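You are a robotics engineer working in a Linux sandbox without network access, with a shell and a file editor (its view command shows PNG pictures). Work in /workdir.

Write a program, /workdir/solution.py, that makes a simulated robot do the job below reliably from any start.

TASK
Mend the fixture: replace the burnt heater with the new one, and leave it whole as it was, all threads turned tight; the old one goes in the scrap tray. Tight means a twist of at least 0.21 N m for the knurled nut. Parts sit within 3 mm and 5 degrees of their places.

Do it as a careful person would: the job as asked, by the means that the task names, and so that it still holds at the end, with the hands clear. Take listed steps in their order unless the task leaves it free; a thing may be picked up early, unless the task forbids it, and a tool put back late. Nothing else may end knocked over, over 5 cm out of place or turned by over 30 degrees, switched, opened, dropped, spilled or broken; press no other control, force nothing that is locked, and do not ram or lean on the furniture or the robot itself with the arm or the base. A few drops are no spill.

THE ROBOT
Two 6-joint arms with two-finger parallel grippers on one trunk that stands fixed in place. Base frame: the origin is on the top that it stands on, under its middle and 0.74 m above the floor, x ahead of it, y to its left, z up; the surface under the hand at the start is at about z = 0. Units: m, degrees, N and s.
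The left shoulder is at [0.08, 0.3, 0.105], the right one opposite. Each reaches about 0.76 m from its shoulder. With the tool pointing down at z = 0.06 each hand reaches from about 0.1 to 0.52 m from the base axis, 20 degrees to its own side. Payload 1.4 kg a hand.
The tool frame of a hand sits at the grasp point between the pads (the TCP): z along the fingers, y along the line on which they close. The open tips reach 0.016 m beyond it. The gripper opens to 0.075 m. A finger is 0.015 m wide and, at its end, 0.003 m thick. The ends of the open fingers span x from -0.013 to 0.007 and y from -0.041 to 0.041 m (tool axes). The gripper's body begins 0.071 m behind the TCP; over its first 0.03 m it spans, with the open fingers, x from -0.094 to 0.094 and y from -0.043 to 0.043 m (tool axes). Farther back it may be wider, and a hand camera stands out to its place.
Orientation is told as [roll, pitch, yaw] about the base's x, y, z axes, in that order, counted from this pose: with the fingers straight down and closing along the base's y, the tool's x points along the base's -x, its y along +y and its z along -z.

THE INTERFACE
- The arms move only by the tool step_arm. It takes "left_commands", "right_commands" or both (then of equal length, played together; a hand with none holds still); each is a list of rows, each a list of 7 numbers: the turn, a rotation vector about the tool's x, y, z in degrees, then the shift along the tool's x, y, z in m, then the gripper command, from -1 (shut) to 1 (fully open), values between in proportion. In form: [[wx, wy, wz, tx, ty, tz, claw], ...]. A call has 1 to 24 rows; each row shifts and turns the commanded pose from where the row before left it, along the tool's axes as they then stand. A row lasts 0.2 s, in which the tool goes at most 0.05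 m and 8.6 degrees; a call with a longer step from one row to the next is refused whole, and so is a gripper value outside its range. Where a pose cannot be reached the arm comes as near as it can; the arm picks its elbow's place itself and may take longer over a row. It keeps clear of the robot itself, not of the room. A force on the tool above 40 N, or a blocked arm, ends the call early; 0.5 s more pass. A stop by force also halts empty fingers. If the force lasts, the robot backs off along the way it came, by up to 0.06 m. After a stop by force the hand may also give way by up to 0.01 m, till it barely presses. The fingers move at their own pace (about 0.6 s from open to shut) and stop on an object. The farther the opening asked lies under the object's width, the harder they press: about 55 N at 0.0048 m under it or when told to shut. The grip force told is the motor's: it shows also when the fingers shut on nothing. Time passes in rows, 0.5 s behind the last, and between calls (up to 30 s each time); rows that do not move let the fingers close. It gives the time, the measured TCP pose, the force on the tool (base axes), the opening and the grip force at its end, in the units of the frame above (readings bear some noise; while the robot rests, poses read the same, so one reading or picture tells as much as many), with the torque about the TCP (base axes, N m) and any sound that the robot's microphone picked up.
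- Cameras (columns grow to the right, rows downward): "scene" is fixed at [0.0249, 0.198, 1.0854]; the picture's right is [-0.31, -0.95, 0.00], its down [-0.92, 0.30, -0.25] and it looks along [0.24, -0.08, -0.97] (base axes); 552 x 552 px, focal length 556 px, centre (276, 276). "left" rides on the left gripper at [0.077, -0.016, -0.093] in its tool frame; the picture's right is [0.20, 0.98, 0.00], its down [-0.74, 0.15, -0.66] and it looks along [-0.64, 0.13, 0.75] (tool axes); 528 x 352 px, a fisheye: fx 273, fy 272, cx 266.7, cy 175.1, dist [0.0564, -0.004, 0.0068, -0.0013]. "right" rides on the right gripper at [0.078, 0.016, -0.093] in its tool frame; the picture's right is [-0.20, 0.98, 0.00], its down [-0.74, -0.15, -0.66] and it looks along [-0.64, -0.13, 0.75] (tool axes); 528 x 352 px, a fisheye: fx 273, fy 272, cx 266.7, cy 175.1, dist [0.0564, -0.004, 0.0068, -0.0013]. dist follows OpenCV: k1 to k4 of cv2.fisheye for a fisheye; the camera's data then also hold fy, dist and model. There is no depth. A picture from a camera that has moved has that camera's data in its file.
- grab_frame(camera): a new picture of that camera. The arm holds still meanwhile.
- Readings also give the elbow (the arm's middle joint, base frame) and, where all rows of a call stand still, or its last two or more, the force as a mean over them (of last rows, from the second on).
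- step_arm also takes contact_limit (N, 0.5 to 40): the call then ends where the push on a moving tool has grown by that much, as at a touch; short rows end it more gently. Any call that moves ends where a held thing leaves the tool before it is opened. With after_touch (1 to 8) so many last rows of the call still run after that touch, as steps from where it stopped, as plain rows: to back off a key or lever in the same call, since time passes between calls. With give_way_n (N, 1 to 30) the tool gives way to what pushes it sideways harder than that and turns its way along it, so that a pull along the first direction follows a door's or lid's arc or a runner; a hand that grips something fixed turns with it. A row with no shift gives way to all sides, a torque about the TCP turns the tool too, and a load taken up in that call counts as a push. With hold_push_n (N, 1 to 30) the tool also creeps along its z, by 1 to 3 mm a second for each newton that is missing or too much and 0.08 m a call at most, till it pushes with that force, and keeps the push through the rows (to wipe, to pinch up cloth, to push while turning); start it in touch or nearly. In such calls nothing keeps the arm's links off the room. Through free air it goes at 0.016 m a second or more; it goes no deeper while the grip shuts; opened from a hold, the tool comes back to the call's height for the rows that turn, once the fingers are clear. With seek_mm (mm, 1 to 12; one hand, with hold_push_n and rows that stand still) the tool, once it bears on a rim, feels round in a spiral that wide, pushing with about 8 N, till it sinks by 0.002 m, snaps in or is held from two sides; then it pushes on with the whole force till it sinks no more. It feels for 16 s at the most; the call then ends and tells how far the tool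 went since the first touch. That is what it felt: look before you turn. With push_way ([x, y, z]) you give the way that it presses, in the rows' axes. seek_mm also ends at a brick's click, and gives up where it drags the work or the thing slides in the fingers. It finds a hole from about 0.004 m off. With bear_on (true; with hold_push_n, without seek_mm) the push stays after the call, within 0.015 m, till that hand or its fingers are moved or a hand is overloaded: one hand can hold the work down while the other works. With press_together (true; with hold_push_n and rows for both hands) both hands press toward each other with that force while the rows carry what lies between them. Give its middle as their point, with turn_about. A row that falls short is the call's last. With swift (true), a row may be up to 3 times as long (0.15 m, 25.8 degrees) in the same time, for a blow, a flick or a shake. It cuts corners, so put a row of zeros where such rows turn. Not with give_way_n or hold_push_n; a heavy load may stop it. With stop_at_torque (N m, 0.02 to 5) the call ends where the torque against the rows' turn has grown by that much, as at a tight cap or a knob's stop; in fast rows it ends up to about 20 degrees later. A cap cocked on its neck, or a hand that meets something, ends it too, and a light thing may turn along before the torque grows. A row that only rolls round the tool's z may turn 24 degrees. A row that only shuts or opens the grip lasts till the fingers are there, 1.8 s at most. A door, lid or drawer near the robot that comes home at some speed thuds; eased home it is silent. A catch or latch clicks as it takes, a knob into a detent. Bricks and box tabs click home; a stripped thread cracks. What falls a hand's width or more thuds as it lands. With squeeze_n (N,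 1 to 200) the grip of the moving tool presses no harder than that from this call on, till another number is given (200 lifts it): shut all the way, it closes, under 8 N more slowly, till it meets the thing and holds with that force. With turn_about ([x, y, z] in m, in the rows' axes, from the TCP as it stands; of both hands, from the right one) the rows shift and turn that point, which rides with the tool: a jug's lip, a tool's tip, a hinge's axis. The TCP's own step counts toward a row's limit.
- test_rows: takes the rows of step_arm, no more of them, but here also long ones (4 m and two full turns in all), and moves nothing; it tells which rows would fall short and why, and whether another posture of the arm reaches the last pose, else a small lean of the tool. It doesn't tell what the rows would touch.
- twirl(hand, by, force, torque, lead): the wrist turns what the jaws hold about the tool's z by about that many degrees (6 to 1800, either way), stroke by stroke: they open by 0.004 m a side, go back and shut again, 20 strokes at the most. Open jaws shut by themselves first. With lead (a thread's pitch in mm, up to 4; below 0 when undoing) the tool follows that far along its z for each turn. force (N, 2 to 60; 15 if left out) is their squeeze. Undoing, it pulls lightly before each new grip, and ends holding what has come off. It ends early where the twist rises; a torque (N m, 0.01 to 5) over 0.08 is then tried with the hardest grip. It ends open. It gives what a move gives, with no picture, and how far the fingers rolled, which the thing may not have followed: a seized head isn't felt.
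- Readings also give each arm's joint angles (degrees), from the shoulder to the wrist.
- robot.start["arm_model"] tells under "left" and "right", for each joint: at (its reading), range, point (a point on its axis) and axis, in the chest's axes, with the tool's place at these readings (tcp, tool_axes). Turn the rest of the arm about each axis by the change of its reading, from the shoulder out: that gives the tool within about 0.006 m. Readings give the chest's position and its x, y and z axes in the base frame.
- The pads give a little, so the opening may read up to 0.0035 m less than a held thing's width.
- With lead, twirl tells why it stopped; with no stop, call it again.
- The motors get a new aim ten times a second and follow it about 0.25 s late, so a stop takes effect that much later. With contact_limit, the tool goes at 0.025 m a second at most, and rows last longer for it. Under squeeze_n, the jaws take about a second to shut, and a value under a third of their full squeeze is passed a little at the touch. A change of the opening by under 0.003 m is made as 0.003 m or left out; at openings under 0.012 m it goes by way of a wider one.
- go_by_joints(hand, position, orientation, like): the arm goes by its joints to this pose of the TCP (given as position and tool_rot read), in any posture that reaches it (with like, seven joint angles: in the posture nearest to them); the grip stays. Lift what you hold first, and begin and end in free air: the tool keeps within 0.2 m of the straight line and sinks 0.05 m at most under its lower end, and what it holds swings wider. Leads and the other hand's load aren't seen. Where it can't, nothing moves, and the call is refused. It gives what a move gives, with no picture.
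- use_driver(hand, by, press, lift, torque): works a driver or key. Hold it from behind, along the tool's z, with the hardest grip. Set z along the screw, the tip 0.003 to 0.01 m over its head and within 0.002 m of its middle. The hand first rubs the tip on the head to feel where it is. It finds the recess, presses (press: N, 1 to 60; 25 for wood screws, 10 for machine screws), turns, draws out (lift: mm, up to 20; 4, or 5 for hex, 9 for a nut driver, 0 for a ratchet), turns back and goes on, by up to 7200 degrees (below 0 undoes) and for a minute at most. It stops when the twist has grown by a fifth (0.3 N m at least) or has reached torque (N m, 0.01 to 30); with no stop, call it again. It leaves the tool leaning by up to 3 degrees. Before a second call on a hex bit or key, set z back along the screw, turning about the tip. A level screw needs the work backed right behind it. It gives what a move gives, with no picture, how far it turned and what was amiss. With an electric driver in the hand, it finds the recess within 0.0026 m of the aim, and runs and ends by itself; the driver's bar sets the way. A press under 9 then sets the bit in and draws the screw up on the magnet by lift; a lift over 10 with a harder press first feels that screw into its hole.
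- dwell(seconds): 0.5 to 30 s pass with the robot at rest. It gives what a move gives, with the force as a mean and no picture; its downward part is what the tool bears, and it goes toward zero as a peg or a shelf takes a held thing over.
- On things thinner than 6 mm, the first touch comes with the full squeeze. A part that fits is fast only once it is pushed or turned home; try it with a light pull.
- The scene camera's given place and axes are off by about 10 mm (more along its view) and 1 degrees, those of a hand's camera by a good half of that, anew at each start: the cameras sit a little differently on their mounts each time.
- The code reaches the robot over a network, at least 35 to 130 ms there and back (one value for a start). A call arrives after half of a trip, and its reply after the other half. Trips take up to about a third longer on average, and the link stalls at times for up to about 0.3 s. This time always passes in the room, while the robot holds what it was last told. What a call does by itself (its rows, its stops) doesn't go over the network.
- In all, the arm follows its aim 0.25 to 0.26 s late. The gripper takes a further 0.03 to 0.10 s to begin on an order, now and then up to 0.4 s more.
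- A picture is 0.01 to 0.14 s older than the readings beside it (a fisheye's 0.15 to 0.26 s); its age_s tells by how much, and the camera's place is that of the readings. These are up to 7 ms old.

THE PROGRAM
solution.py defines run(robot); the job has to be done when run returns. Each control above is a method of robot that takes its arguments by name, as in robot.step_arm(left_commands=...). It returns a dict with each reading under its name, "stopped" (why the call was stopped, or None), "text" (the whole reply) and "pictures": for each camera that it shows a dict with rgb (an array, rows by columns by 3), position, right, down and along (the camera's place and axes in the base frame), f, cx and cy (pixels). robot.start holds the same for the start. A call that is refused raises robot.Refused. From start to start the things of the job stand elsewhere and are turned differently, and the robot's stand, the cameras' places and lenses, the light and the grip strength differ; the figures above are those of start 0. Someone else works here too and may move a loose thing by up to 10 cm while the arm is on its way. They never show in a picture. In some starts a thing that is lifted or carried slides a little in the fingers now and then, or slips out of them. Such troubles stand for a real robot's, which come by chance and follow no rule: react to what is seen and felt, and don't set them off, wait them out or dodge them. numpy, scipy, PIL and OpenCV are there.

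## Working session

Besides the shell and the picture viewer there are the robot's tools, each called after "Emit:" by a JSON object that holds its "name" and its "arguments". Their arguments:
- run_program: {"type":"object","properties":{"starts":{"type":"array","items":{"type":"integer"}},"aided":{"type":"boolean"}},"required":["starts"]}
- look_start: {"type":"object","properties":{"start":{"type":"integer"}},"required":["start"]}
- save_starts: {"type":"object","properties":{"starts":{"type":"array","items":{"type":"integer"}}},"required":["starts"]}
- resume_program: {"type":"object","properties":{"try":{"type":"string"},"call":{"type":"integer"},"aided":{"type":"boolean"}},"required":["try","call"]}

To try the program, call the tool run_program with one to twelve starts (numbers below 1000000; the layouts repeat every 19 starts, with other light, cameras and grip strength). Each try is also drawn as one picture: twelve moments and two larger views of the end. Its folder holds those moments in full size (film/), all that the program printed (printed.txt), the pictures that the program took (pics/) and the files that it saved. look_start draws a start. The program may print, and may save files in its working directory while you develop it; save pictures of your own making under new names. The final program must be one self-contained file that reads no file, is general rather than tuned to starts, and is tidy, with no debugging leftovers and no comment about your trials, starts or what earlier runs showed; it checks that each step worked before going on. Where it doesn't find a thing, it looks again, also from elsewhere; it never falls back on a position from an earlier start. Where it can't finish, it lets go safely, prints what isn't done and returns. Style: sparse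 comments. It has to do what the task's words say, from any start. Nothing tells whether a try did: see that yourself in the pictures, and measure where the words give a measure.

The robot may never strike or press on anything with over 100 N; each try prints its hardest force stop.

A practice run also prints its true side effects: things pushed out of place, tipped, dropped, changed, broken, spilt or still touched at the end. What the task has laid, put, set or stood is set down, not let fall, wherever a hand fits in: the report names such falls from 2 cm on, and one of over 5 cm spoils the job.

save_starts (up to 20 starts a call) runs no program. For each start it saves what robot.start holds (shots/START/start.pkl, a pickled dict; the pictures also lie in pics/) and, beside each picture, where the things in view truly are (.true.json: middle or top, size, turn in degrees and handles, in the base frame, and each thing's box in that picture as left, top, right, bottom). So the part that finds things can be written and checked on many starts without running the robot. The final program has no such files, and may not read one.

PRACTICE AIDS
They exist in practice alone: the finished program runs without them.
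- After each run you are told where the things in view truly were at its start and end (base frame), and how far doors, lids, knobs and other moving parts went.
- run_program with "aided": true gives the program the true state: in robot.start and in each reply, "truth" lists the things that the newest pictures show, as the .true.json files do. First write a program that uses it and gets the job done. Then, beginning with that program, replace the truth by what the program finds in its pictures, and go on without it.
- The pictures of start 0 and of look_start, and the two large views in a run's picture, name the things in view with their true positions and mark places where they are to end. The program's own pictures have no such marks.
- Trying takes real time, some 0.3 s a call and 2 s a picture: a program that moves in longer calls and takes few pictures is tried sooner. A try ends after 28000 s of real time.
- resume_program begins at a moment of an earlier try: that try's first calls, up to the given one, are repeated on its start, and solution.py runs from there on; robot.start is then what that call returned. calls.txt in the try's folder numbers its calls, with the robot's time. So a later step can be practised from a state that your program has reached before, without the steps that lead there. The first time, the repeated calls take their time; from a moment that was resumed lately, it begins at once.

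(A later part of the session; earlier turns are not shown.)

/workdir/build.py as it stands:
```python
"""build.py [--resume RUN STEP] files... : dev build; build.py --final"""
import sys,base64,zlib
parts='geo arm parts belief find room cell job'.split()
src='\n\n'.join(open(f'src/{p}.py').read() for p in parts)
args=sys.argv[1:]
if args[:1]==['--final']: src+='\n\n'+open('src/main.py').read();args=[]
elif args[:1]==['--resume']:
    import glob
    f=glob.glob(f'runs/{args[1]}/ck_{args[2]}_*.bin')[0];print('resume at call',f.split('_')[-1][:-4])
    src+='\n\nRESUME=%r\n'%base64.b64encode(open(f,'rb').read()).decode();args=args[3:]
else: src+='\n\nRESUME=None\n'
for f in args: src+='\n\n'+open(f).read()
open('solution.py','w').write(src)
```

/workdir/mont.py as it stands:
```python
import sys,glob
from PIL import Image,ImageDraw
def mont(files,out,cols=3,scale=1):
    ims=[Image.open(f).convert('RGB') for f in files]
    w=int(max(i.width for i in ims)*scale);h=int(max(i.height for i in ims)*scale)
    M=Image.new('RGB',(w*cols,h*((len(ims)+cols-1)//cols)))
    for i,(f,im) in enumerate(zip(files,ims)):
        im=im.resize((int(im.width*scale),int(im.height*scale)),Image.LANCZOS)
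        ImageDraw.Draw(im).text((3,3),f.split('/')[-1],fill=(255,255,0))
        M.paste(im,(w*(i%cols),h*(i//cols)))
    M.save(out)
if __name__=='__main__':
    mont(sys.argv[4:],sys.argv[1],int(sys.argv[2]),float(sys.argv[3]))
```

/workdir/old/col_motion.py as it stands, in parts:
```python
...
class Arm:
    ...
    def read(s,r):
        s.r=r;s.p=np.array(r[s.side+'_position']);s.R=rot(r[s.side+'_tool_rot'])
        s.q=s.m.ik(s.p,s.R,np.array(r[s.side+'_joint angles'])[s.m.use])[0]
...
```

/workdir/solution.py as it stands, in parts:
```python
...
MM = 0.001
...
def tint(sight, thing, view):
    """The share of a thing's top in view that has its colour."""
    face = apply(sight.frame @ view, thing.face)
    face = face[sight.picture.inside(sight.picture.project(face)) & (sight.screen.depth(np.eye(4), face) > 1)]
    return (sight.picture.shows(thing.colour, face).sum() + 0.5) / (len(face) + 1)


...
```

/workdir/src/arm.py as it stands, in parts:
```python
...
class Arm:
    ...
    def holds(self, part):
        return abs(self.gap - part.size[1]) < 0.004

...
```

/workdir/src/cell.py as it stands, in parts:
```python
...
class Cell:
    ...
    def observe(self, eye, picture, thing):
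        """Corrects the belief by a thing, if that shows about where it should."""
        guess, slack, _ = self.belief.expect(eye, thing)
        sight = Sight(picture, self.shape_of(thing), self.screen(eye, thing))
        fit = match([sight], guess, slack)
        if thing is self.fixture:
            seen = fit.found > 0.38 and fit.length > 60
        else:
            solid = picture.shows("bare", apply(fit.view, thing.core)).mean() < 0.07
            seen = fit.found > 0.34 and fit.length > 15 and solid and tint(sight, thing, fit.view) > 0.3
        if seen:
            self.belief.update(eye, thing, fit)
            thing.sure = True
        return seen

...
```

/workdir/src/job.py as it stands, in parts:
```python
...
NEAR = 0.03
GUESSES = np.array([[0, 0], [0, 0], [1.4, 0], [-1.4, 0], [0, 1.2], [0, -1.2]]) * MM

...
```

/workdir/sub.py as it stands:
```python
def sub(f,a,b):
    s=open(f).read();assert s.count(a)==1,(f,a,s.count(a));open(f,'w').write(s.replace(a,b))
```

```bash
cd /workdir && PYTHONPATH=. python3 - <<'E'
from sub import sub
sub('src/job.py','GUESSES = np.array([[0, 0], [0, 0], [1.4, 0], [-1.4, 0], [0, 1.2], [0, -1.2]]) * MM','GUESSES = np.array([[0, 0], [0, 0], [1.7, 0], [-1.7, 0], [0, 1.2], [0, -1.2], [3.4, 0], [-3.4, 0]]) * MM')
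sub('src/cell.py','seen = fit.found > 0.34 and fit.length > 15 and solid and tint(sight, thing, fit.view) > 0.3','seen = fit.found > 0.24 and fit.length > 15 and solid and tint(sight, thing, fit.view) > 0.4')
E
python3 build.py --final && python3 -c "import ast;ast.parse(open('solution.py').read())" && wc solution.py && (python3 -m pyflakes solution.py 2>&1 | head); cp solution.py old/final027.py
```

```text
 1567  8706 72481 solution.py
python3.13: No module named pyflakes
```

Emit:
{"name": "run_program", "arguments": {"starts": [1000,1001,1002,1003,1004,1005,1006,1007,1008,1009,1010,1011]}}

```text
start 1000: the program ran to its end; ended at 1256 s after 706 calls; force stops 0; side effects: none; picture: runs/027_start1000/film.png
truly, at the start (base frame, m): new heater middle [0.108, -0.047, 0.014], turned 0.0 degrees; sample heat sink middle [0.35, 0.05, 0.059], turned -90.0 degrees; load bar middle [0.35, 0.05, 0.079], turned -90.0 degrees; knurled nut middle [0.35, 0.13, 0.097], turned -90.0 degrees; knurled nut middle [0.35, -0.03, 0.097], turned -90.0 degrees; mend scrap top [0.4, -0.205, 0.004], turned -90.0 degrees; scrap tray middle [0.4, -0.205, 0.014], turned -90.0 degrees; fixture leaflet middle [0.582, 0.155, 0.133], turned -92.0 degrees; wipe carton middle [0.615, -0.39, 0.055], turned -94.0 degrees
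truly, at the end (base frame, m): new heater middle [0.35, 0.05, 0.032], turned 90.0 degrees; sample heat sink middle [0.35, 0.05, 0.06], turned -90.0 degrees; load bar middle [0.35, 0.051, 0.079], turned -90.0 degrees; knurled nut middle [0.35, 0.13, 0.097], turned -8.0 degrees; knurled nut middle [0.35, -0.03, 0.097], turned 15.0 degrees; burnt heater middle [0.398, -0.205, 0.018], turned -180.0 degrees; mend scrap top [0.4, -0.205, 0.004], turned -90.0 degrees; scrap tray middle [0.4, -0.205, 0.014], turned -90.0 degrees; fixture leaflet middle [0.582, 0.155, 0.133], turned -92.0 degrees; wipe carton middle [0.615, -0.39, 0.055], turned -94.0 degrees
Trying again: the new heater wasn't where expected
The fixture is mended.

start 1001: the program ran to its end; ended at 1208 s after 632 calls; force stops 0; side effects: none; picture: runs/027_start1001/film.png
truly, at the start (base frame, m): new heater middle [0.259, -0.414, 0.014], turned 122.0 degrees; sample heat sink middle [0.3, -0.25, 0.059], turned -90.0 degrees; load bar middle [0.3, -0.25, 0.079], turned -90.0 degrees; knurled nut middle [0.3, -0.17, 0.097], turned -90.0 degrees; knurled nut middle [0.3, -0.33, 0.097], turned -90.0 degrees; burnt heater middle [0.3, -0.25, 0.032], turned -90.0 degrees; mend scrap top [0.35, -0.505, 0.004], turned -90.0 degrees; solder spool middle [0.59, 0.24, 0.02], turned -70.0 degrees; scrap tray middle [0.35, -0.505, 0.014], turned -90.0 degrees; fixture leaflet middle [0.514, -0.098, 0.133], turned -81.0 degrees
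truly, at the end (base frame, m): new heater middle [0.3, -0.25, 0.032], turned -180.0 degrees; sample heat sink middle [0.3, -0.25, 0.06], turned -90.0 degrees; load bar middle [0.3, -0.251, 0.079], turned -90.0 degrees; knurled nut middle [0.3, -0.17, 0.097], turned -1.0 degrees; knurled nut middle [0.3, -0.33, 0.097], turned 31.0 degrees; burnt heater middle [0.347, -0.503, 0.018], turned -91.0 degrees; mend scrap top [0.35, -0.505, 0.004], turned -90.0 degrees; solder spool middle [0.59, 0.24, 0.02], turned -70.0 degrees; scrap tray middle [0.35, -0.505, 0.014], turned -90.0 degrees; fixture leaflet middle [0.514, -0.098, 0.133], turned -81.0 degrees
The fixture is mended.

start 1002: the program ran to its end; ended at 1251 s after 720 calls; force stops 0; side effects: none; picture: runs/027_start1002/film.png
truly, at the start (base frame, m): new heater middle [0.343, -0.027, 0.014], turned 21.0 degrees; sample heat sink middle [0.35, 0.15, 0.059], turned -90.0 degrees; load bar middle [0.35, 0.15, 0.079], turned -90.0 degrees; knurled nut middle [0.35, 0.23, 0.097], turned -90.0 degrees; knurled nut middle [0.35, 0.07, 0.097], turned -90.0 degrees; mend scrap top [0.182, -0.108, 0.004], turned -157.0 degrees; wipe carton middle [0.615, -0.29, 0.055], turned -94.0 degrees; fixture leaflet middle [0.582, 0.138, 0.133], turned -87.0 degrees; scrap tray middle [0.182, -0.108, 0.014], turned -157.0 degrees; solder spool middle [0.64, 0.64, 0.02], turned -70.0 degrees
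truly, at the end (base frame, m): sample heat sink middle [0.35, 0.15, 0.06], turned -90.0 degrees; load bar middle [0.349, 0.15, 0.079], turned -90.0 degrees; knurled nut middle [0.35, 0.23, 0.097], turned -6.0 degrees; knurled nut middle [0.35, 0.07, 0.097], turned 24.0 degrees; burnt heater middle [0.181, -0.108, 0.018], turned 113.0 degrees; mend scrap top [0.182, -0.108, 0.004], turned -157.0 degrees; scrap tray middle [0.182, -0.108, 0.014], turned -157.0 degrees; fixture leaflet middle [0.582, 0.138, 0.133], turned -87.0 degrees; wipe carton middle [0.615, -0.29, 0.055], turned -94.0 degrees
The fixture is mended.

start 1003: the program ran to its end; ended at 1275 s after 688 calls; force stops 0; side effects: none; picture: runs/027_start1003/film.png
truly, at the start (base frame, m): new heater middle [0.168, -0.108, 0.014], turned -178.0 degrees; sample heat sink middle [0.35, 0.05, 0.059], turned -90.0 degrees; load bar middle [0.35, 0.05, 0.079], turned -90.0 degrees; knurled nut middle [0.35, 0.13, 0.097], turned -90.0 degrees; knurled nut middle [0.35, -0.03, 0.097], turned -90.0 degrees; mend scrap top [0.342, -0.158, 0.004], turned 102.0 degrees; fixture leaflet middle [0.554, 0.187, 0.133], turned -79.0 degrees; scrap tray middle [0.342, -0.158, 0.014], turned 102.0 degrees; wipe carton middle [0.615, -0.39, 0.055], turned -94.0 degrees; solder spool middle [0.64, 0.54, 0.02], turned -70.0 degrees
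truly, at the end (base frame, m): new heater middle [0.349, 0.05, 0.032], turned -90.0 degrees; sample heat sink middle [0.35, 0.05, 0.06], turned -90.0 degrees; load bar middle [0.35, 0.051, 0.079], turned -90.0 degrees; knurled nut middle [0.35, 0.13, 0.097], turned -25.0 degrees; knurled nut middle [0.35, -0.03, 0.097], turned 20.0 degrees; burnt heater middle [0.343, -0.159, 0.018], turned 103.0 degrees; mend scrap top [0.342, -0.158, 0.004], turned 102.0 degrees; scrap tray middle [0.342, -0.158, 0.014], turned 102.0 degrees; fixture leaflet middle [0.554, 0.187, 0.133], turned -79.0 degrees; wipe carton middle [0.615, -0.39, 0.055], turned -94.0 degrees; solder spool middle [0.64, 0.54, 0.02], turned -70.0 degrees
The fixture is mended.

start 1004: the program ran to its end; ended at 1157 s after 650 calls; force stops 0; side effects: none; picture: runs/027_start1004/film.png
truly, at the start (base frame, m): new heater middle [0.267, -0.476, 0.014], turned 145.0 degrees; sample heat sink middle [0.35, -0.25, 0.059], turned -90.0 degrees; load bar middle [0.35, -0.25, 0.079], turned -90.0 degrees; knurled nut middle [0.35, -0.17, 0.097], turned -90.0 degrees; knurled nut middle [0.35, -0.33, 0.097], turned -90.0 degrees; burnt heater middle [0.35, -0.25, 0.032], turned -90.0 degrees; mend scrap top [0.4, -0.505, 0.004], turned -90.0 degrees; scrap tray middle [0.4, -0.505, 0.014], turned -90.0 degrees; fixture leaflet middle [0.562, -0.106, 0.133], turned -78.0 degrees; solder spool middle [0.64, 0.24, 0.02], turned -70.0 degrees
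truly, at the end (base frame, m): new heater middle [0.35, -0.25, 0.032], turned 180.0 degrees; sample heat sink middle [0.35, -0.25, 0.06], turned -89.0 degrees; load bar middle [0.35, -0.251, 0.079], turned -90.0 degrees; knurled nut middle [0.35, -0.17, 0.097], turned -11.0 degrees; knurled nut middle [0.35, -0.33, 0.097], turned 11.0 degrees; burnt heater middle [0.402, -0.503, 0.018], turned -89.0 degrees; mend scrap top [0.4, -0.505, 0.004], turned -90.0 degrees; solder spool middle [0.64, 0.24, 0.02], turned -70.0 degrees; scrap tray middle [0.4, -0.505, 0.014], turned -90.0 degrees; fixture leaflet middle [0.562, -0.106, 0.133], turned -78.0 degrees
The fixture is mended.

start 1005: the program ran to its end; ended at 1124 s after 614 calls; force stops 0; side effects: none; picture: runs/027_start1005/film.png
truly, at the start (base frame, m): new heater middle [0.162, -0.497, 0.014], turned -44.0 degrees; sample heat sink middle [0.35, -0.2, 0.059], turned -90.0 degrees; load bar middle [0.35, -0.2, 0.079], turned -90.0 degrees; knurled nut middle [0.35, -0.12, 0.097], turned -90.0 degrees; knurled nut middle [0.35, -0.28, 0.097], turned -90.0 degrees; burnt heater middle [0.35, -0.2, 0.032], turned -90.0 degrees; mend scrap top [0.325, -0.473, 0.004], turned 91.0 degrees; scrap tray middle [0.325, -0.473, 0.014], turned 91.0 degrees; fixture leaflet middle [0.571, -0.14, 0.133], turned -79.0 degrees; solder spool middle [0.64, 0.29, 0.02], turned -70.0 degrees; wipe carton middle [0.615, -0.64, 0.055], turned -94.0 degrees
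truly, at the end (base frame, m): new heater middle [0.35, -0.201, 0.032], turned 0.0 degrees; sample heat sink middle [0.351, -0.2, 0.06], turned -90.0 degrees; load bar middle [0.35, -0.201, 0.079], turned -90.0 degrees; knurled nut middle [0.35, -0.12, 0.097], turned -5.0 degrees; knurled nut middle [0.35, -0.28, 0.097], turned 31.0 degrees; burnt heater middle [0.321, -0.471, 0.018], turned -88.0 degrees; mend scrap top [0.325, -0.473, 0.004], turned 91.0 degrees; scrap tray middle [0.325, -0.473, 0.014], turned 91.0 degrees; solder spool middle [0.64, 0.29, 0.02], turned -70.0 degrees; fixture leaflet middle [0.571, -0.14, 0.133], turned -79.0 degrees
The fixture is mended.

start 1006: the program ran to its end; ended at 1161 s after 660 calls; force stops 0; side effects: none; picture: runs/027_start1006/film.png
truly, at the start (base frame, m): new heater middle [0.402, -0.381, 0.014], turned -102.0 degrees; sample heat sink middle [0.318, -0.035, 0.059], turned -45.0 degrees; load bar middle [0.318, -0.035, 0.079], turned -45.0 degrees; knurled nut middle [0.262, 0.021, 0.097], turned -45.0 degrees; knurled nut middle [0.375, -0.092, 0.097], turned -45.0 degrees; burnt heater middle [0.318, -0.035, 0.032], turned -45.0 degrees; mend scrap top [0.406, -0.211, 0.004], turned 90.0 degrees; scrap tray middle [0.406, -0.211, 0.014], turned 90.0 degrees; fixture leaflet middle [0.479, 0.142, 0.133], turned -43.0 degrees; wipe carton middle [0.817, -0.159, 0.055], turned -49.0 degrees
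truly, at the end (base frame, m): new heater middle [0.318, -0.035, 0.032], turned -45.0 degrees; sample heat sink middle [0.318, -0.035, 0.06], turned -45.0 degrees; load bar middle [0.319, -0.036, 0.079], turned -45.0 degrees; knurled nut middle [0.262, 0.021, 0.097], turned 25.0 degrees; knurled nut middle [0.375, -0.092, 0.097], turned 75.0 degrees; burnt heater middle [0.405, -0.212, 0.018], turned -90.0 degrees; mend scrap top [0.406, -0.211, 0.004], turned 90.0 degrees; scrap tray middle [0.406, -0.211, 0.014], turned 90.0 degrees; fixture leaflet middle [0.479, 0.142, 0.133], turned -43.0 degrees
The fixture is mended.

start 1007: the program ran to its end; ended at 1279 s after 718 calls; force stops 0; side effects: none; picture: runs/027_start1007/film.png
truly, at the start (base frame, m): new heater middle [0.244, -0.161, 0.014], turned -27.0 degrees; sample heat sink middle [0.35, 0.15, 0.059], turned -90.0 degrees; load bar middle [0.35, 0.15, 0.079], turned -90.0 degrees; knurled nut middle [0.35, 0.23, 0.097], turned -90.0 degrees; knurled nut middle [0.35, 0.07, 0.097], turned -90.0 degrees; mend scrap top [0.214, -0.025, 0.004], turned 80.0 degrees; fixture leaflet middle [0.57, 0.286, 0.133], turned -94.0 degrees; wipe carton middle [0.615, -0.29, 0.055], turned -94.0 degrees; scrap tray middle [0.214, -0.025, 0.014], turned 80.0 degrees; solder spool middle [0.64, 0.64, 0.02], turned -70.0 degrees
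truly, at the end (base frame, m): sample heat sink middle [0.35, 0.15, 0.06], turned -90.0 degrees; load bar middle [0.35, 0.15, 0.079], turned -90.0 degrees; knurled nut middle [0.35, 0.23, 0.097], turned -18.0 degrees; knurled nut middle [0.35, 0.07, 0.097], turned 12.0 degrees; burnt heater middle [0.215, -0.026, 0.018], turned 170.0 degrees; mend scrap top [0.214, -0.025, 0.004], turned 80.0 degrees; fixture leaflet middle [0.57, 0.286, 0.133], turned -94.0 degrees; scrap tray middle [0.214, -0.025, 0.014], turned 80.0 degrees; wipe carton middle [0.615, -0.29, 0.055], turned -94.0 degrees
Trying again: the heat sink wasn't where expected
The fixture is mended.

start 1008: the program ran to its end; ended at 555 s after 306 calls; force stops 0; side effects: none; picture: runs/027_start1008/film.png
truly, at the start (base frame, m): new heater middle [0.2, 0.065, 0.014], turned -98.0 degrees; sample heat sink middle [0.35, 0.15, 0.059], turned -90.0 degrees; load bar middle [0.35, 0.15, 0.079], turned -90.0 degrees; knurled nut middle [0.35, 0.23, 0.097], turned -90.0 degrees; knurled nut middle [0.35, 0.07, 0.097], turned -90.0 degrees; burnt heater middle [0.35, 0.15, 0.032], turned -90.0 degrees; mend scrap top [0.222, -0.133, 0.004], turned -82.0 degrees; fixture leaflet middle [0.595, 0.189, 0.133], turned -88.0 degrees; wipe carton middle [0.615, -0.29, 0.055], turned -94.0 degrees; scrap tray middle [0.222, -0.133, 0.014], turned -82.0 degrees; solder spool middle [0.64, 0.64, 0.02], turned -70.0 degrees
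truly, at the end (base frame, m): new heater middle [0.2, 0.065, 0.014], turned -98.0 degrees; sample heat sink middle [0.254, 0.494, 0.014], turned 30.0 degrees; load bar middle [0.264, 0.396, 0.006], turned 29.0 degrees; knurled nut middle [0.316, 0.335, 0.012], turned -64.0 degrees; knurled nut middle [0.119, 0.275, 0.015], turned -129.0 degrees; burnt heater middle [0.178, 0.272, 0.016], turned -168.0 degrees; mend scrap top [0.222, -0.133, 0.004], turned -82.0 degrees; wipe carton middle [0.615, -0.29, 0.055], turned -94.0 degrees; scrap tray middle [0.222, -0.133, 0.014], turned -82.0 degrees; fixture leaflet middle [0.595, 0.189, 0.133], turned -88.0 degrees
Trying again: stopped in row 9 (left hand): the held thing left the tool; the commanded pose is now the measured one
Stopped: the burnt heater is out of reach. Not done: scrap the burnt heater, put in the new heater, put in the heat sink, put in the load bar, screw on a nut, screw on a nut, tighten the first nut, clear the hands.

start 1009: the program ran to its end; ended at 1238 s after 706 calls; force stops 0; side effects: none; picture: runs/027_start1009/film.png
truly, at the start (base frame, m): new heater middle [0.132, -0.037, 0.014], turned 103.0 degrees; sample heat sink middle [0.3, 0.1, 0.059], turned -90.0 degrees; load bar middle [0.3, 0.1, 0.079], turned -90.0 degrees; knurled nut middle [0.3, 0.18, 0.097], turned -90.0 degrees; knurled nut middle [0.3, 0.02, 0.097], turned -90.0 degrees; mend scrap top [0.35, -0.155, 0.004], turned -90.0 degrees; fixture leaflet middle [0.511, 0.162, 0.133], turned -84.0 degrees; wipe carton middle [0.565, -0.34, 0.055], turned -94.0 degrees; scrap tray middle [0.35, -0.155, 0.014], turned -90.0 degrees; solder spool middle [0.59, 0.59, 0.02], turned -70.0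 degrees
truly, at the end (base frame, m): sample heat sink middle [0.3, 0.101, 0.06], turned -90.0 degrees; load bar middle [0.299, 0.099, 0.079], turned -90.0 degrees; knurled nut middle [0.3, 0.18, 0.097], turned -10.0 degrees; knurled nut middle [0.3, 0.02, 0.097], turned 24.0 degrees; burnt heater middle [0.35, -0.155, 0.018], turned -180.0 degrees; mend scrap top [0.35, -0.155, 0.004], turned -90.0 degrees; scrap tray middle [0.35, -0.155, 0.014], turned -90.0 degrees; fixture leaflet middle [0.511, 0.162, 0.133], turned -84.0 degrees; wipe carton middle [0.565, -0.34, 0.055], turned -94.0 degrees; solder spool middle [0.59, 0.59, 0.02], turned -70.0 degrees
The fixture is mended.

start 1010: the program ran to its end; ended at 1190 s after 694 calls; force stops 0; side effects: none; picture: runs/027_start1010/film.png
truly, at the start (base frame, m): new heater middle [0.344, -0.393, 0.014], turned 176.0 degrees; sample heat sink middle [0.35, -0.25, 0.059], turned -90.0 degrees; load bar middle [0.35, -0.25, 0.079], turned -90.0 degrees; knurled nut middle [0.35, -0.17, 0.097], turned -90.0 degrees; knurled nut middle [0.35, -0.33, 0.097], turned -90.0 degrees; burnt heater middle [0.35, -0.25, 0.032], turned -90.0 degrees; mend scrap top [0.318, -0.509, 0.004], turned 89.0 degrees; fixture leaflet middle [0.581, -0.164, 0.133], turned -85.0 degrees; scrap tray middle [0.318, -0.509, 0.014], turned 89.0 degrees; solder spool middle [0.64, 0.24, 0.02], turned -70.0 degrees
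truly, at the end (base frame, m): new heater middle [0.349, -0.25, 0.032], turned -90.0 degrees; sample heat sink middle [0.35, -0.25, 0.06], turned -90.0 degrees; load bar middle [0.349, -0.25, 0.079], turned -90.0 degrees; knurled nut middle [0.35, -0.17, 0.097], turned -22.0 degrees; knurled nut middle [0.35, -0.33, 0.097], turned 14.0 degrees; burnt heater middle [0.317, -0.507, 0.018], turned -90.0 degrees; mend scrap top [0.318, -0.509, 0.004], turned 89.0 degrees; scrap tray middle [0.318, -0.509, 0.014], turned 89.0 degrees; solder spool middle [0.64, 0.24, 0.02], turned -70.0 degrees; fixture leaflet middle [0.581, -0.164, 0.133], turned -85.0 degrees
The fixture is mended.

start 1011: the program ran to its end; ended at 1191 s after 659 calls; force stops 0; side effects: none; picture: runs/027_start1011/film.png
truly, at the start (base frame, m): new heater middle [0.248, 0.11, 0.014], turned -93.0 degrees; sample heat sink middle [0.35, 0.15, 0.059], turned -90.0 degrees; load bar middle [0.35, 0.15, 0.079], turned -90.0 degrees; knurled nut middle [0.35, 0.23, 0.097], turned -90.0 degrees; knurled nut middle [0.35, 0.07, 0.097], turned -90.0 degrees; mend scrap top [0.239, -0.141, 0.004], turned -168.0 degrees; fixture leaflet middle [0.576, 0.247, 0.133], turned -88.0 degrees; wipe carton middle [0.615, -0.29, 0.055], turned -94.0 degrees; scrap tray middle [0.239, -0.141, 0.014], turned -168.0 degrees; solder spool middle [0.64, 0.64, 0.02], turned -70.0 degrees
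truly, at the end (base frame, m): sample heat sink middle [0.35, 0.15, 0.06], turned -90.0 degrees; load bar middle [0.35, 0.15, 0.079], turned -90.0 degrees; knurled nut middle [0.35, 0.23, 0.097], turned -20.0 degrees; knurled nut middle [0.35, 0.07, 0.097], turned 25.0 degrees; burnt heater middle [0.235, -0.143, 0.018], turned -78.0 degrees; mend scrap top [0.239, -0.141, 0.004], turned -168.0 degrees; scrap tray middle [0.239, -0.141, 0.014], turned -168.0 degrees; fixture leaflet middle [0.576, 0.247, 0.133], turned -88.0 degrees; wipe carton middle [0.615, -0.29, 0.055], turned -94.0 degrees
Trying again: the burnt heater wasn't where expected
The fixture is mended.
```

View /workdir/runs/027_start1008/film.png

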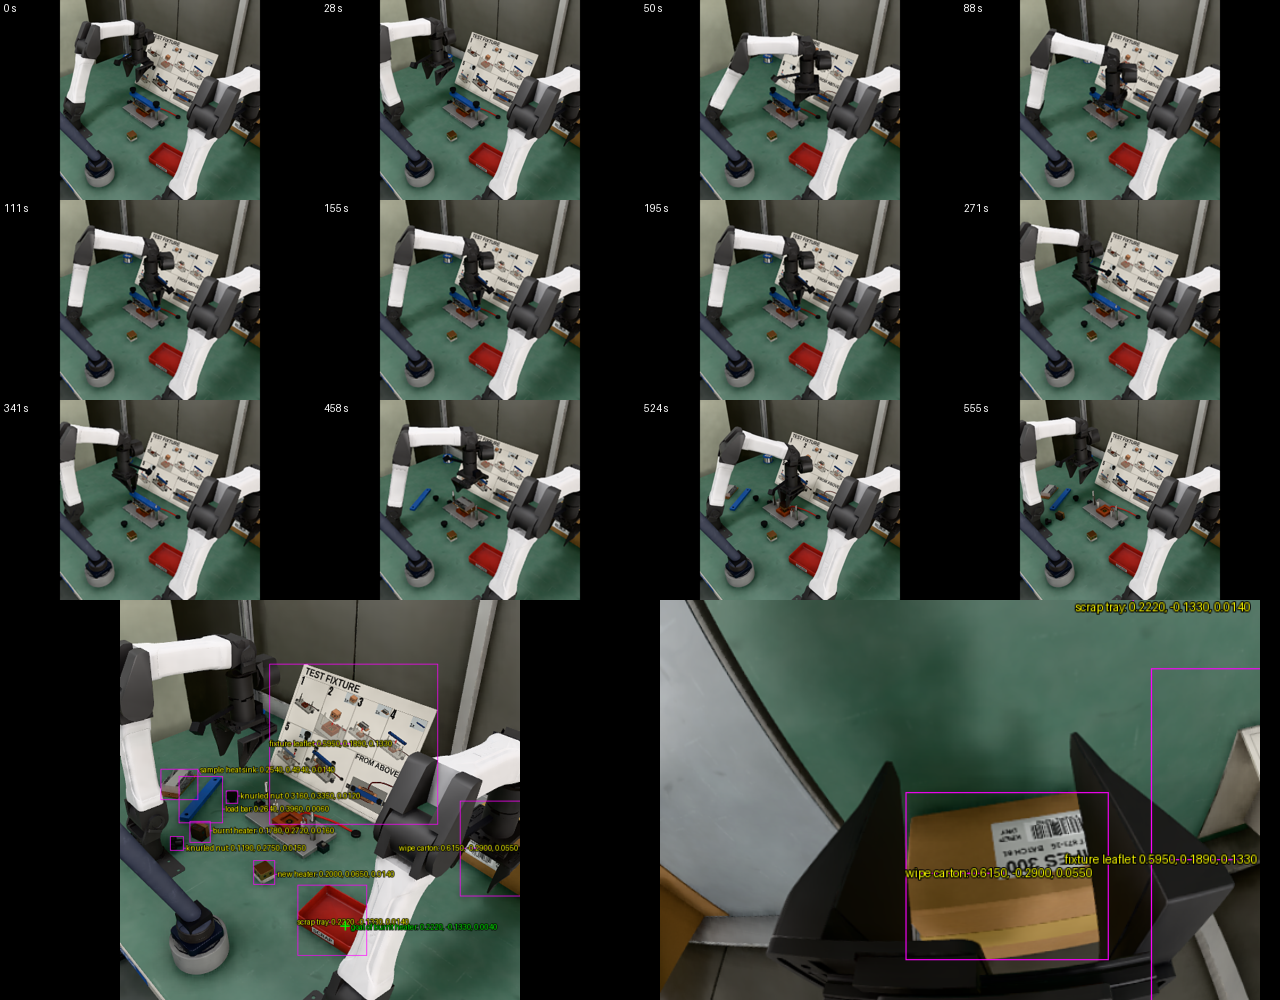

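```bash
cd /workdir && ls runs/027_start1008 runs/027_start1008/film; ls runs/027_start1008/pics | tail -22; tail -32 runs/027_start1008/calls.txt | cut -c1-200
```

```text
runs/027_start1008:
calls.txt
film
film.png
pics
printed.txt
solution.py

runs/027_start1008/film:
00_0s.png
01_28s.png
02_50s.png
03_88s.png
04_111s.png
05_155s.png
06_195s.png
07_271s.png
08_341s.png
09_458s.png
10_524s.png
11_555s.png
313_left.json
313_left.png
315_left.json
315_left.png
319_left.json
319_left.png
328_left.json
328_left.png
329_scene.json
329_scene.png
335_left.json
335_left.png
337_left.json
337_left.png
340_left.json
340_left.png
341_scene.json
341_scene.png
343_left.json
343_left.png
344_scene.json
344_scene.png
275 506.6 s grab_frame
276 507.7 s step_arm
277 509.0 s step_arm
278 511.3 s step_arm
279 511.3 s grab_frame
280 512.9 s step_arm
281 514.2 s step_arm
282 515.6 s step_arm
283 516.9 s step_arm
284 517.9 s step_arm
285 519.0 s step_arm
286 521.4 s step_arm
287 523.5 s step_arm
288 523.6 s grab_frame
289 524.0 s grab_frame
290 526.2 s step_arm
291 528.9 s step_arm
292 529.7 s step_arm
293 530.8 s step_arm
294 532.1 s step_arm
295 532.2 s grab_frame
296 536.8 s step_arm
297 536.8 s grab_frame
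298 540.8 s step_arm
299 544.0 s step_arm
300 544.0 s grab_frame
301 545.1 s grab_frame
302 551.1 s step_arm
303 551.1 s grab_frame
304 551.8 s grab_frame
305 553.4 s step_arm
306 554.9 s step_arm
```

```bash
cd /workdir && grep -H -A1 "! at" runs/01[67]_*/trace.txt runs/02[16]_*/trace.txt | cut -c1-220; grep -H "left the tool" runs/01[5-7]_*/trace.txt runs/02[16]_*/trace.txt | cut -c1-120; cd runs/027_start1008/pics; python3 ../../../mont.py ../../../v/a.png 3 1.0 328_left.png 329_scene.png 335_left.png 337_left.png 340_left.png 341_scene.png
```

```text
runs/017_start22/trace.txt:  ! at [('heat sink', [0.3513, -0.2434, 0.1059])]
runs/017_start22/trace.txt-  ! 238 step_arm stopped in row 6 (right hand): the held thing left the tool; the commanded pose is now the measured one []
--
runs/017_start31/trace.txt:  ! at [('heat sink', [0.2655, 0.3144, 0.0541])]
runs/017_start31/trace.txt-  ! 257 step_arm stopped in row 8 (left hand): the held thing left the tool; the commanded pose is now the measured one []
--
runs/017_start56/trace.txt:  ! at [('new heater', [0.3198, -0.0316, 0.0714])]
runs/017_start56/trace.txt-  ! 309 step_arm stopped in row 12 (right hand): the held thing left the tool; the commanded pose is now the measured one []
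--
runs/026_start71/trace.txt:  ! at [('heat sink', [0.2399, 0.4871, 0.153])]
runs/026_start71/trace.txt-  ! 422 step_arm stopped in row 5 (left hand): the held thing left the tool; the commanded pose is now the measured one []
--
runs/026_start73/trace.txt:  ! at [('load bar', [0.3464, -0.2529, 0.1299])]
runs/026_start73/trace.txt-  ! 204 step_arm stopped in row 6 (right hand): the held thing left the tool; the commanded pose is now the measured one []
runs/016_start21/trace.txt:  ! 452 step_arm stopped in row 5 (left hand): the held thing left the tool; the commanded po
runs/016_start21/trace.txt:Trying again: stopped in row 5 (left hand): the held thing left the tool; the commanded pose 
runs/016_start29/trace.txt:  ! 124 step_arm stopped in row 10 (right hand): the held thing left the tool; the commanded 
runs/016_start29/trace.txt:Trying again: stopped in row 10 (right hand): the held thing left the tool; the commanded pos
runs/016_start29/trace.txt:  ! 144 step_arm stopped in row 10 (right hand): the held thing left the tool; the commanded 
runs/016_start29/trace.txt:Trying again: stopped in row 10 (right hand): the held thing left the tool; the commanded pos
runs/016_start29/trace.txt:  ! 166 step_arm stopped in row 9 (right hand): the held thing left the tool; the commanded p
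runs/016_start29/trace.txt:Trying again: stopped in row 9 (right hand): the held thing left the tool; the commanded pose
runs/017_start22/trace.txt:  ! 238 step_arm stopped in row 6 (right hand): the held thing left the tool; the commanded p
runs/017_start22/trace.txt:Trying again: stopped in row 6 (right hand): the held thing left the tool; the commanded pose
runs/017_start31/trace.txt:  ! 257 step_arm stopped in row 8 (left hand): the held thing left the tool; the commanded po
runs/017_start31/trace.txt:Trying again: stopped in row 8 (left hand): the held thing left the tool; the commanded pose 
runs/017_start56/trace.txt:  ! 309 step_arm stopped in row 12 (right hand): the held thing left the tool; the commanded 
runs/017_start56/trace.txt:Trying again: stopped in row 12 (right hand): the held thing left the tool; the commanded pos
runs/026_start71/trace.txt:  ! 422 step_arm stopped in row 5 (left hand): the held thing left the tool; the commanded po
runs/026_start71/trace.txt:Trying again: stopped in row 5 (left hand): the held thing left the tool; the commanded pose 
runs/026_start73/trace.txt:  ! 204 step_arm stopped in row 6 (right hand): the held thing left the tool; the commanded p
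runs/026_start73/trace.txt:Trying again: stopped in row 6 (right hand): the held thing left the tool; the commanded pose
```

View /workdir/v/a.png

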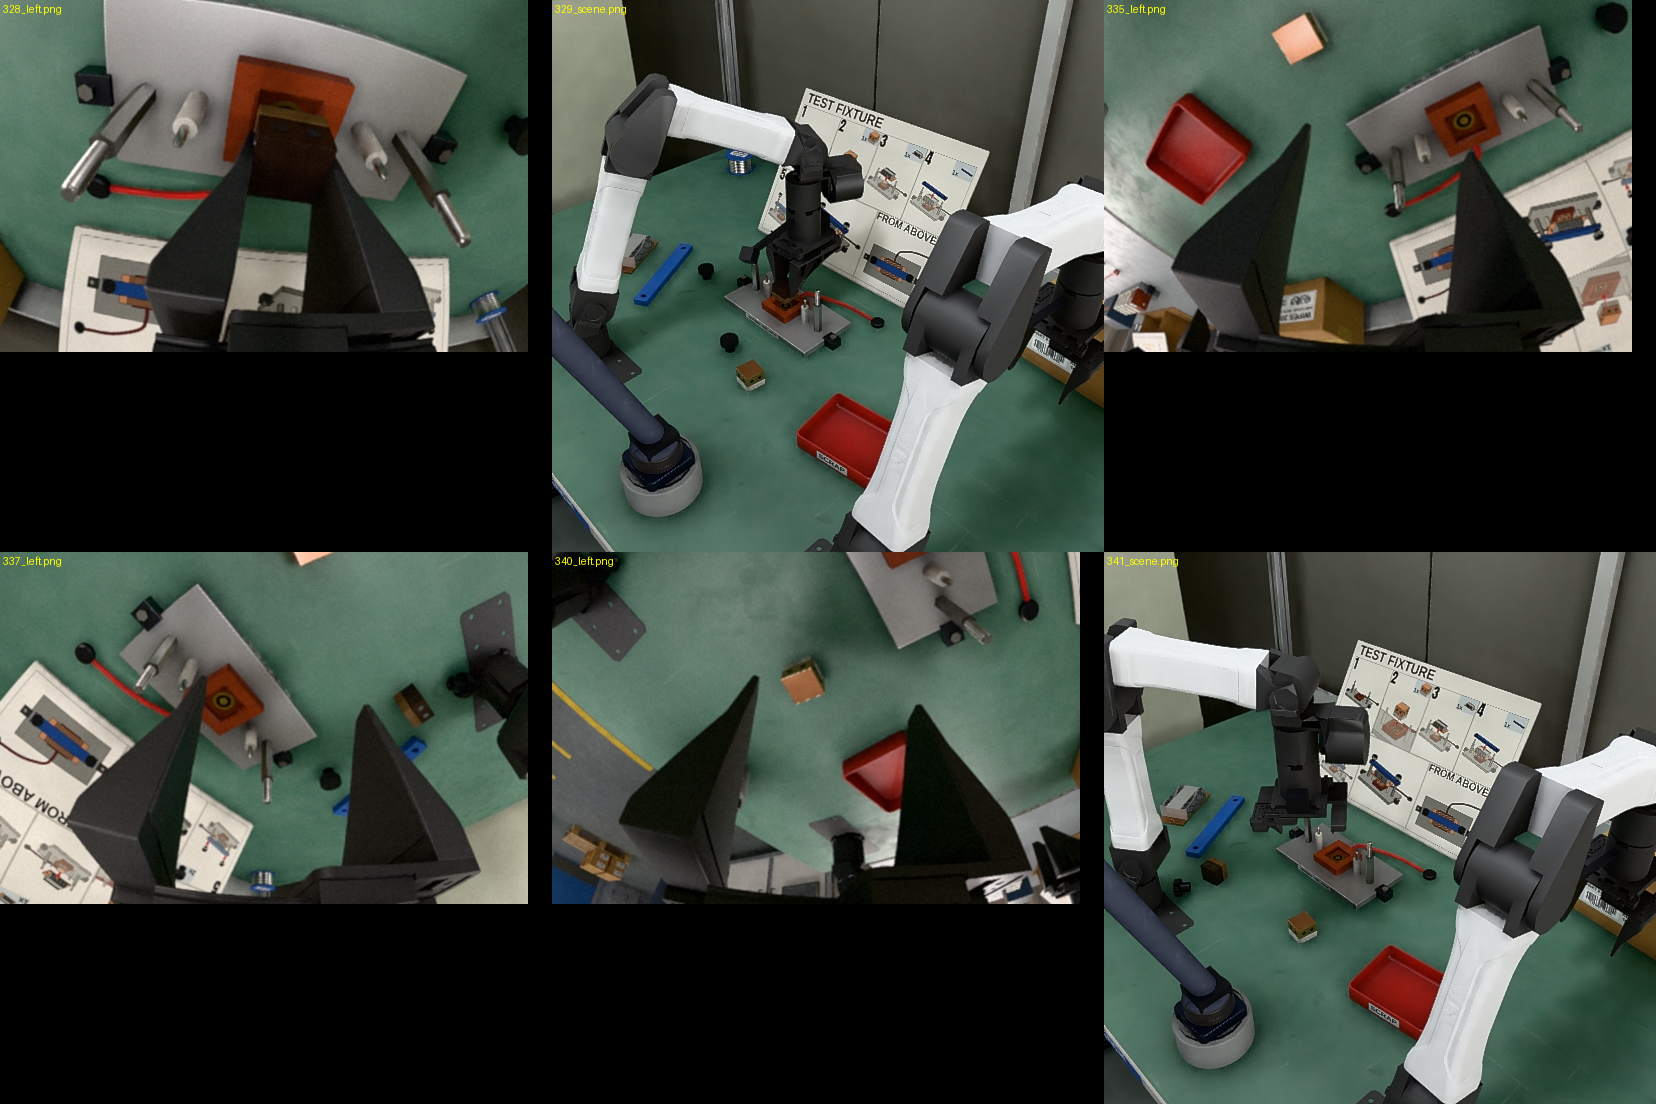

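```bash
cd /workdir && PYTHONPATH=. python3 - <<'E'
from sub import sub
sub('src/arm.py','return abs(self.gap - part.size[1]) < 0.004','return -0.007 < self.gap - part.size[1] < 0.004')
E
python3 build.py devtop.py && cp solution.py old/dev028.py
```

```text
(no output)
```

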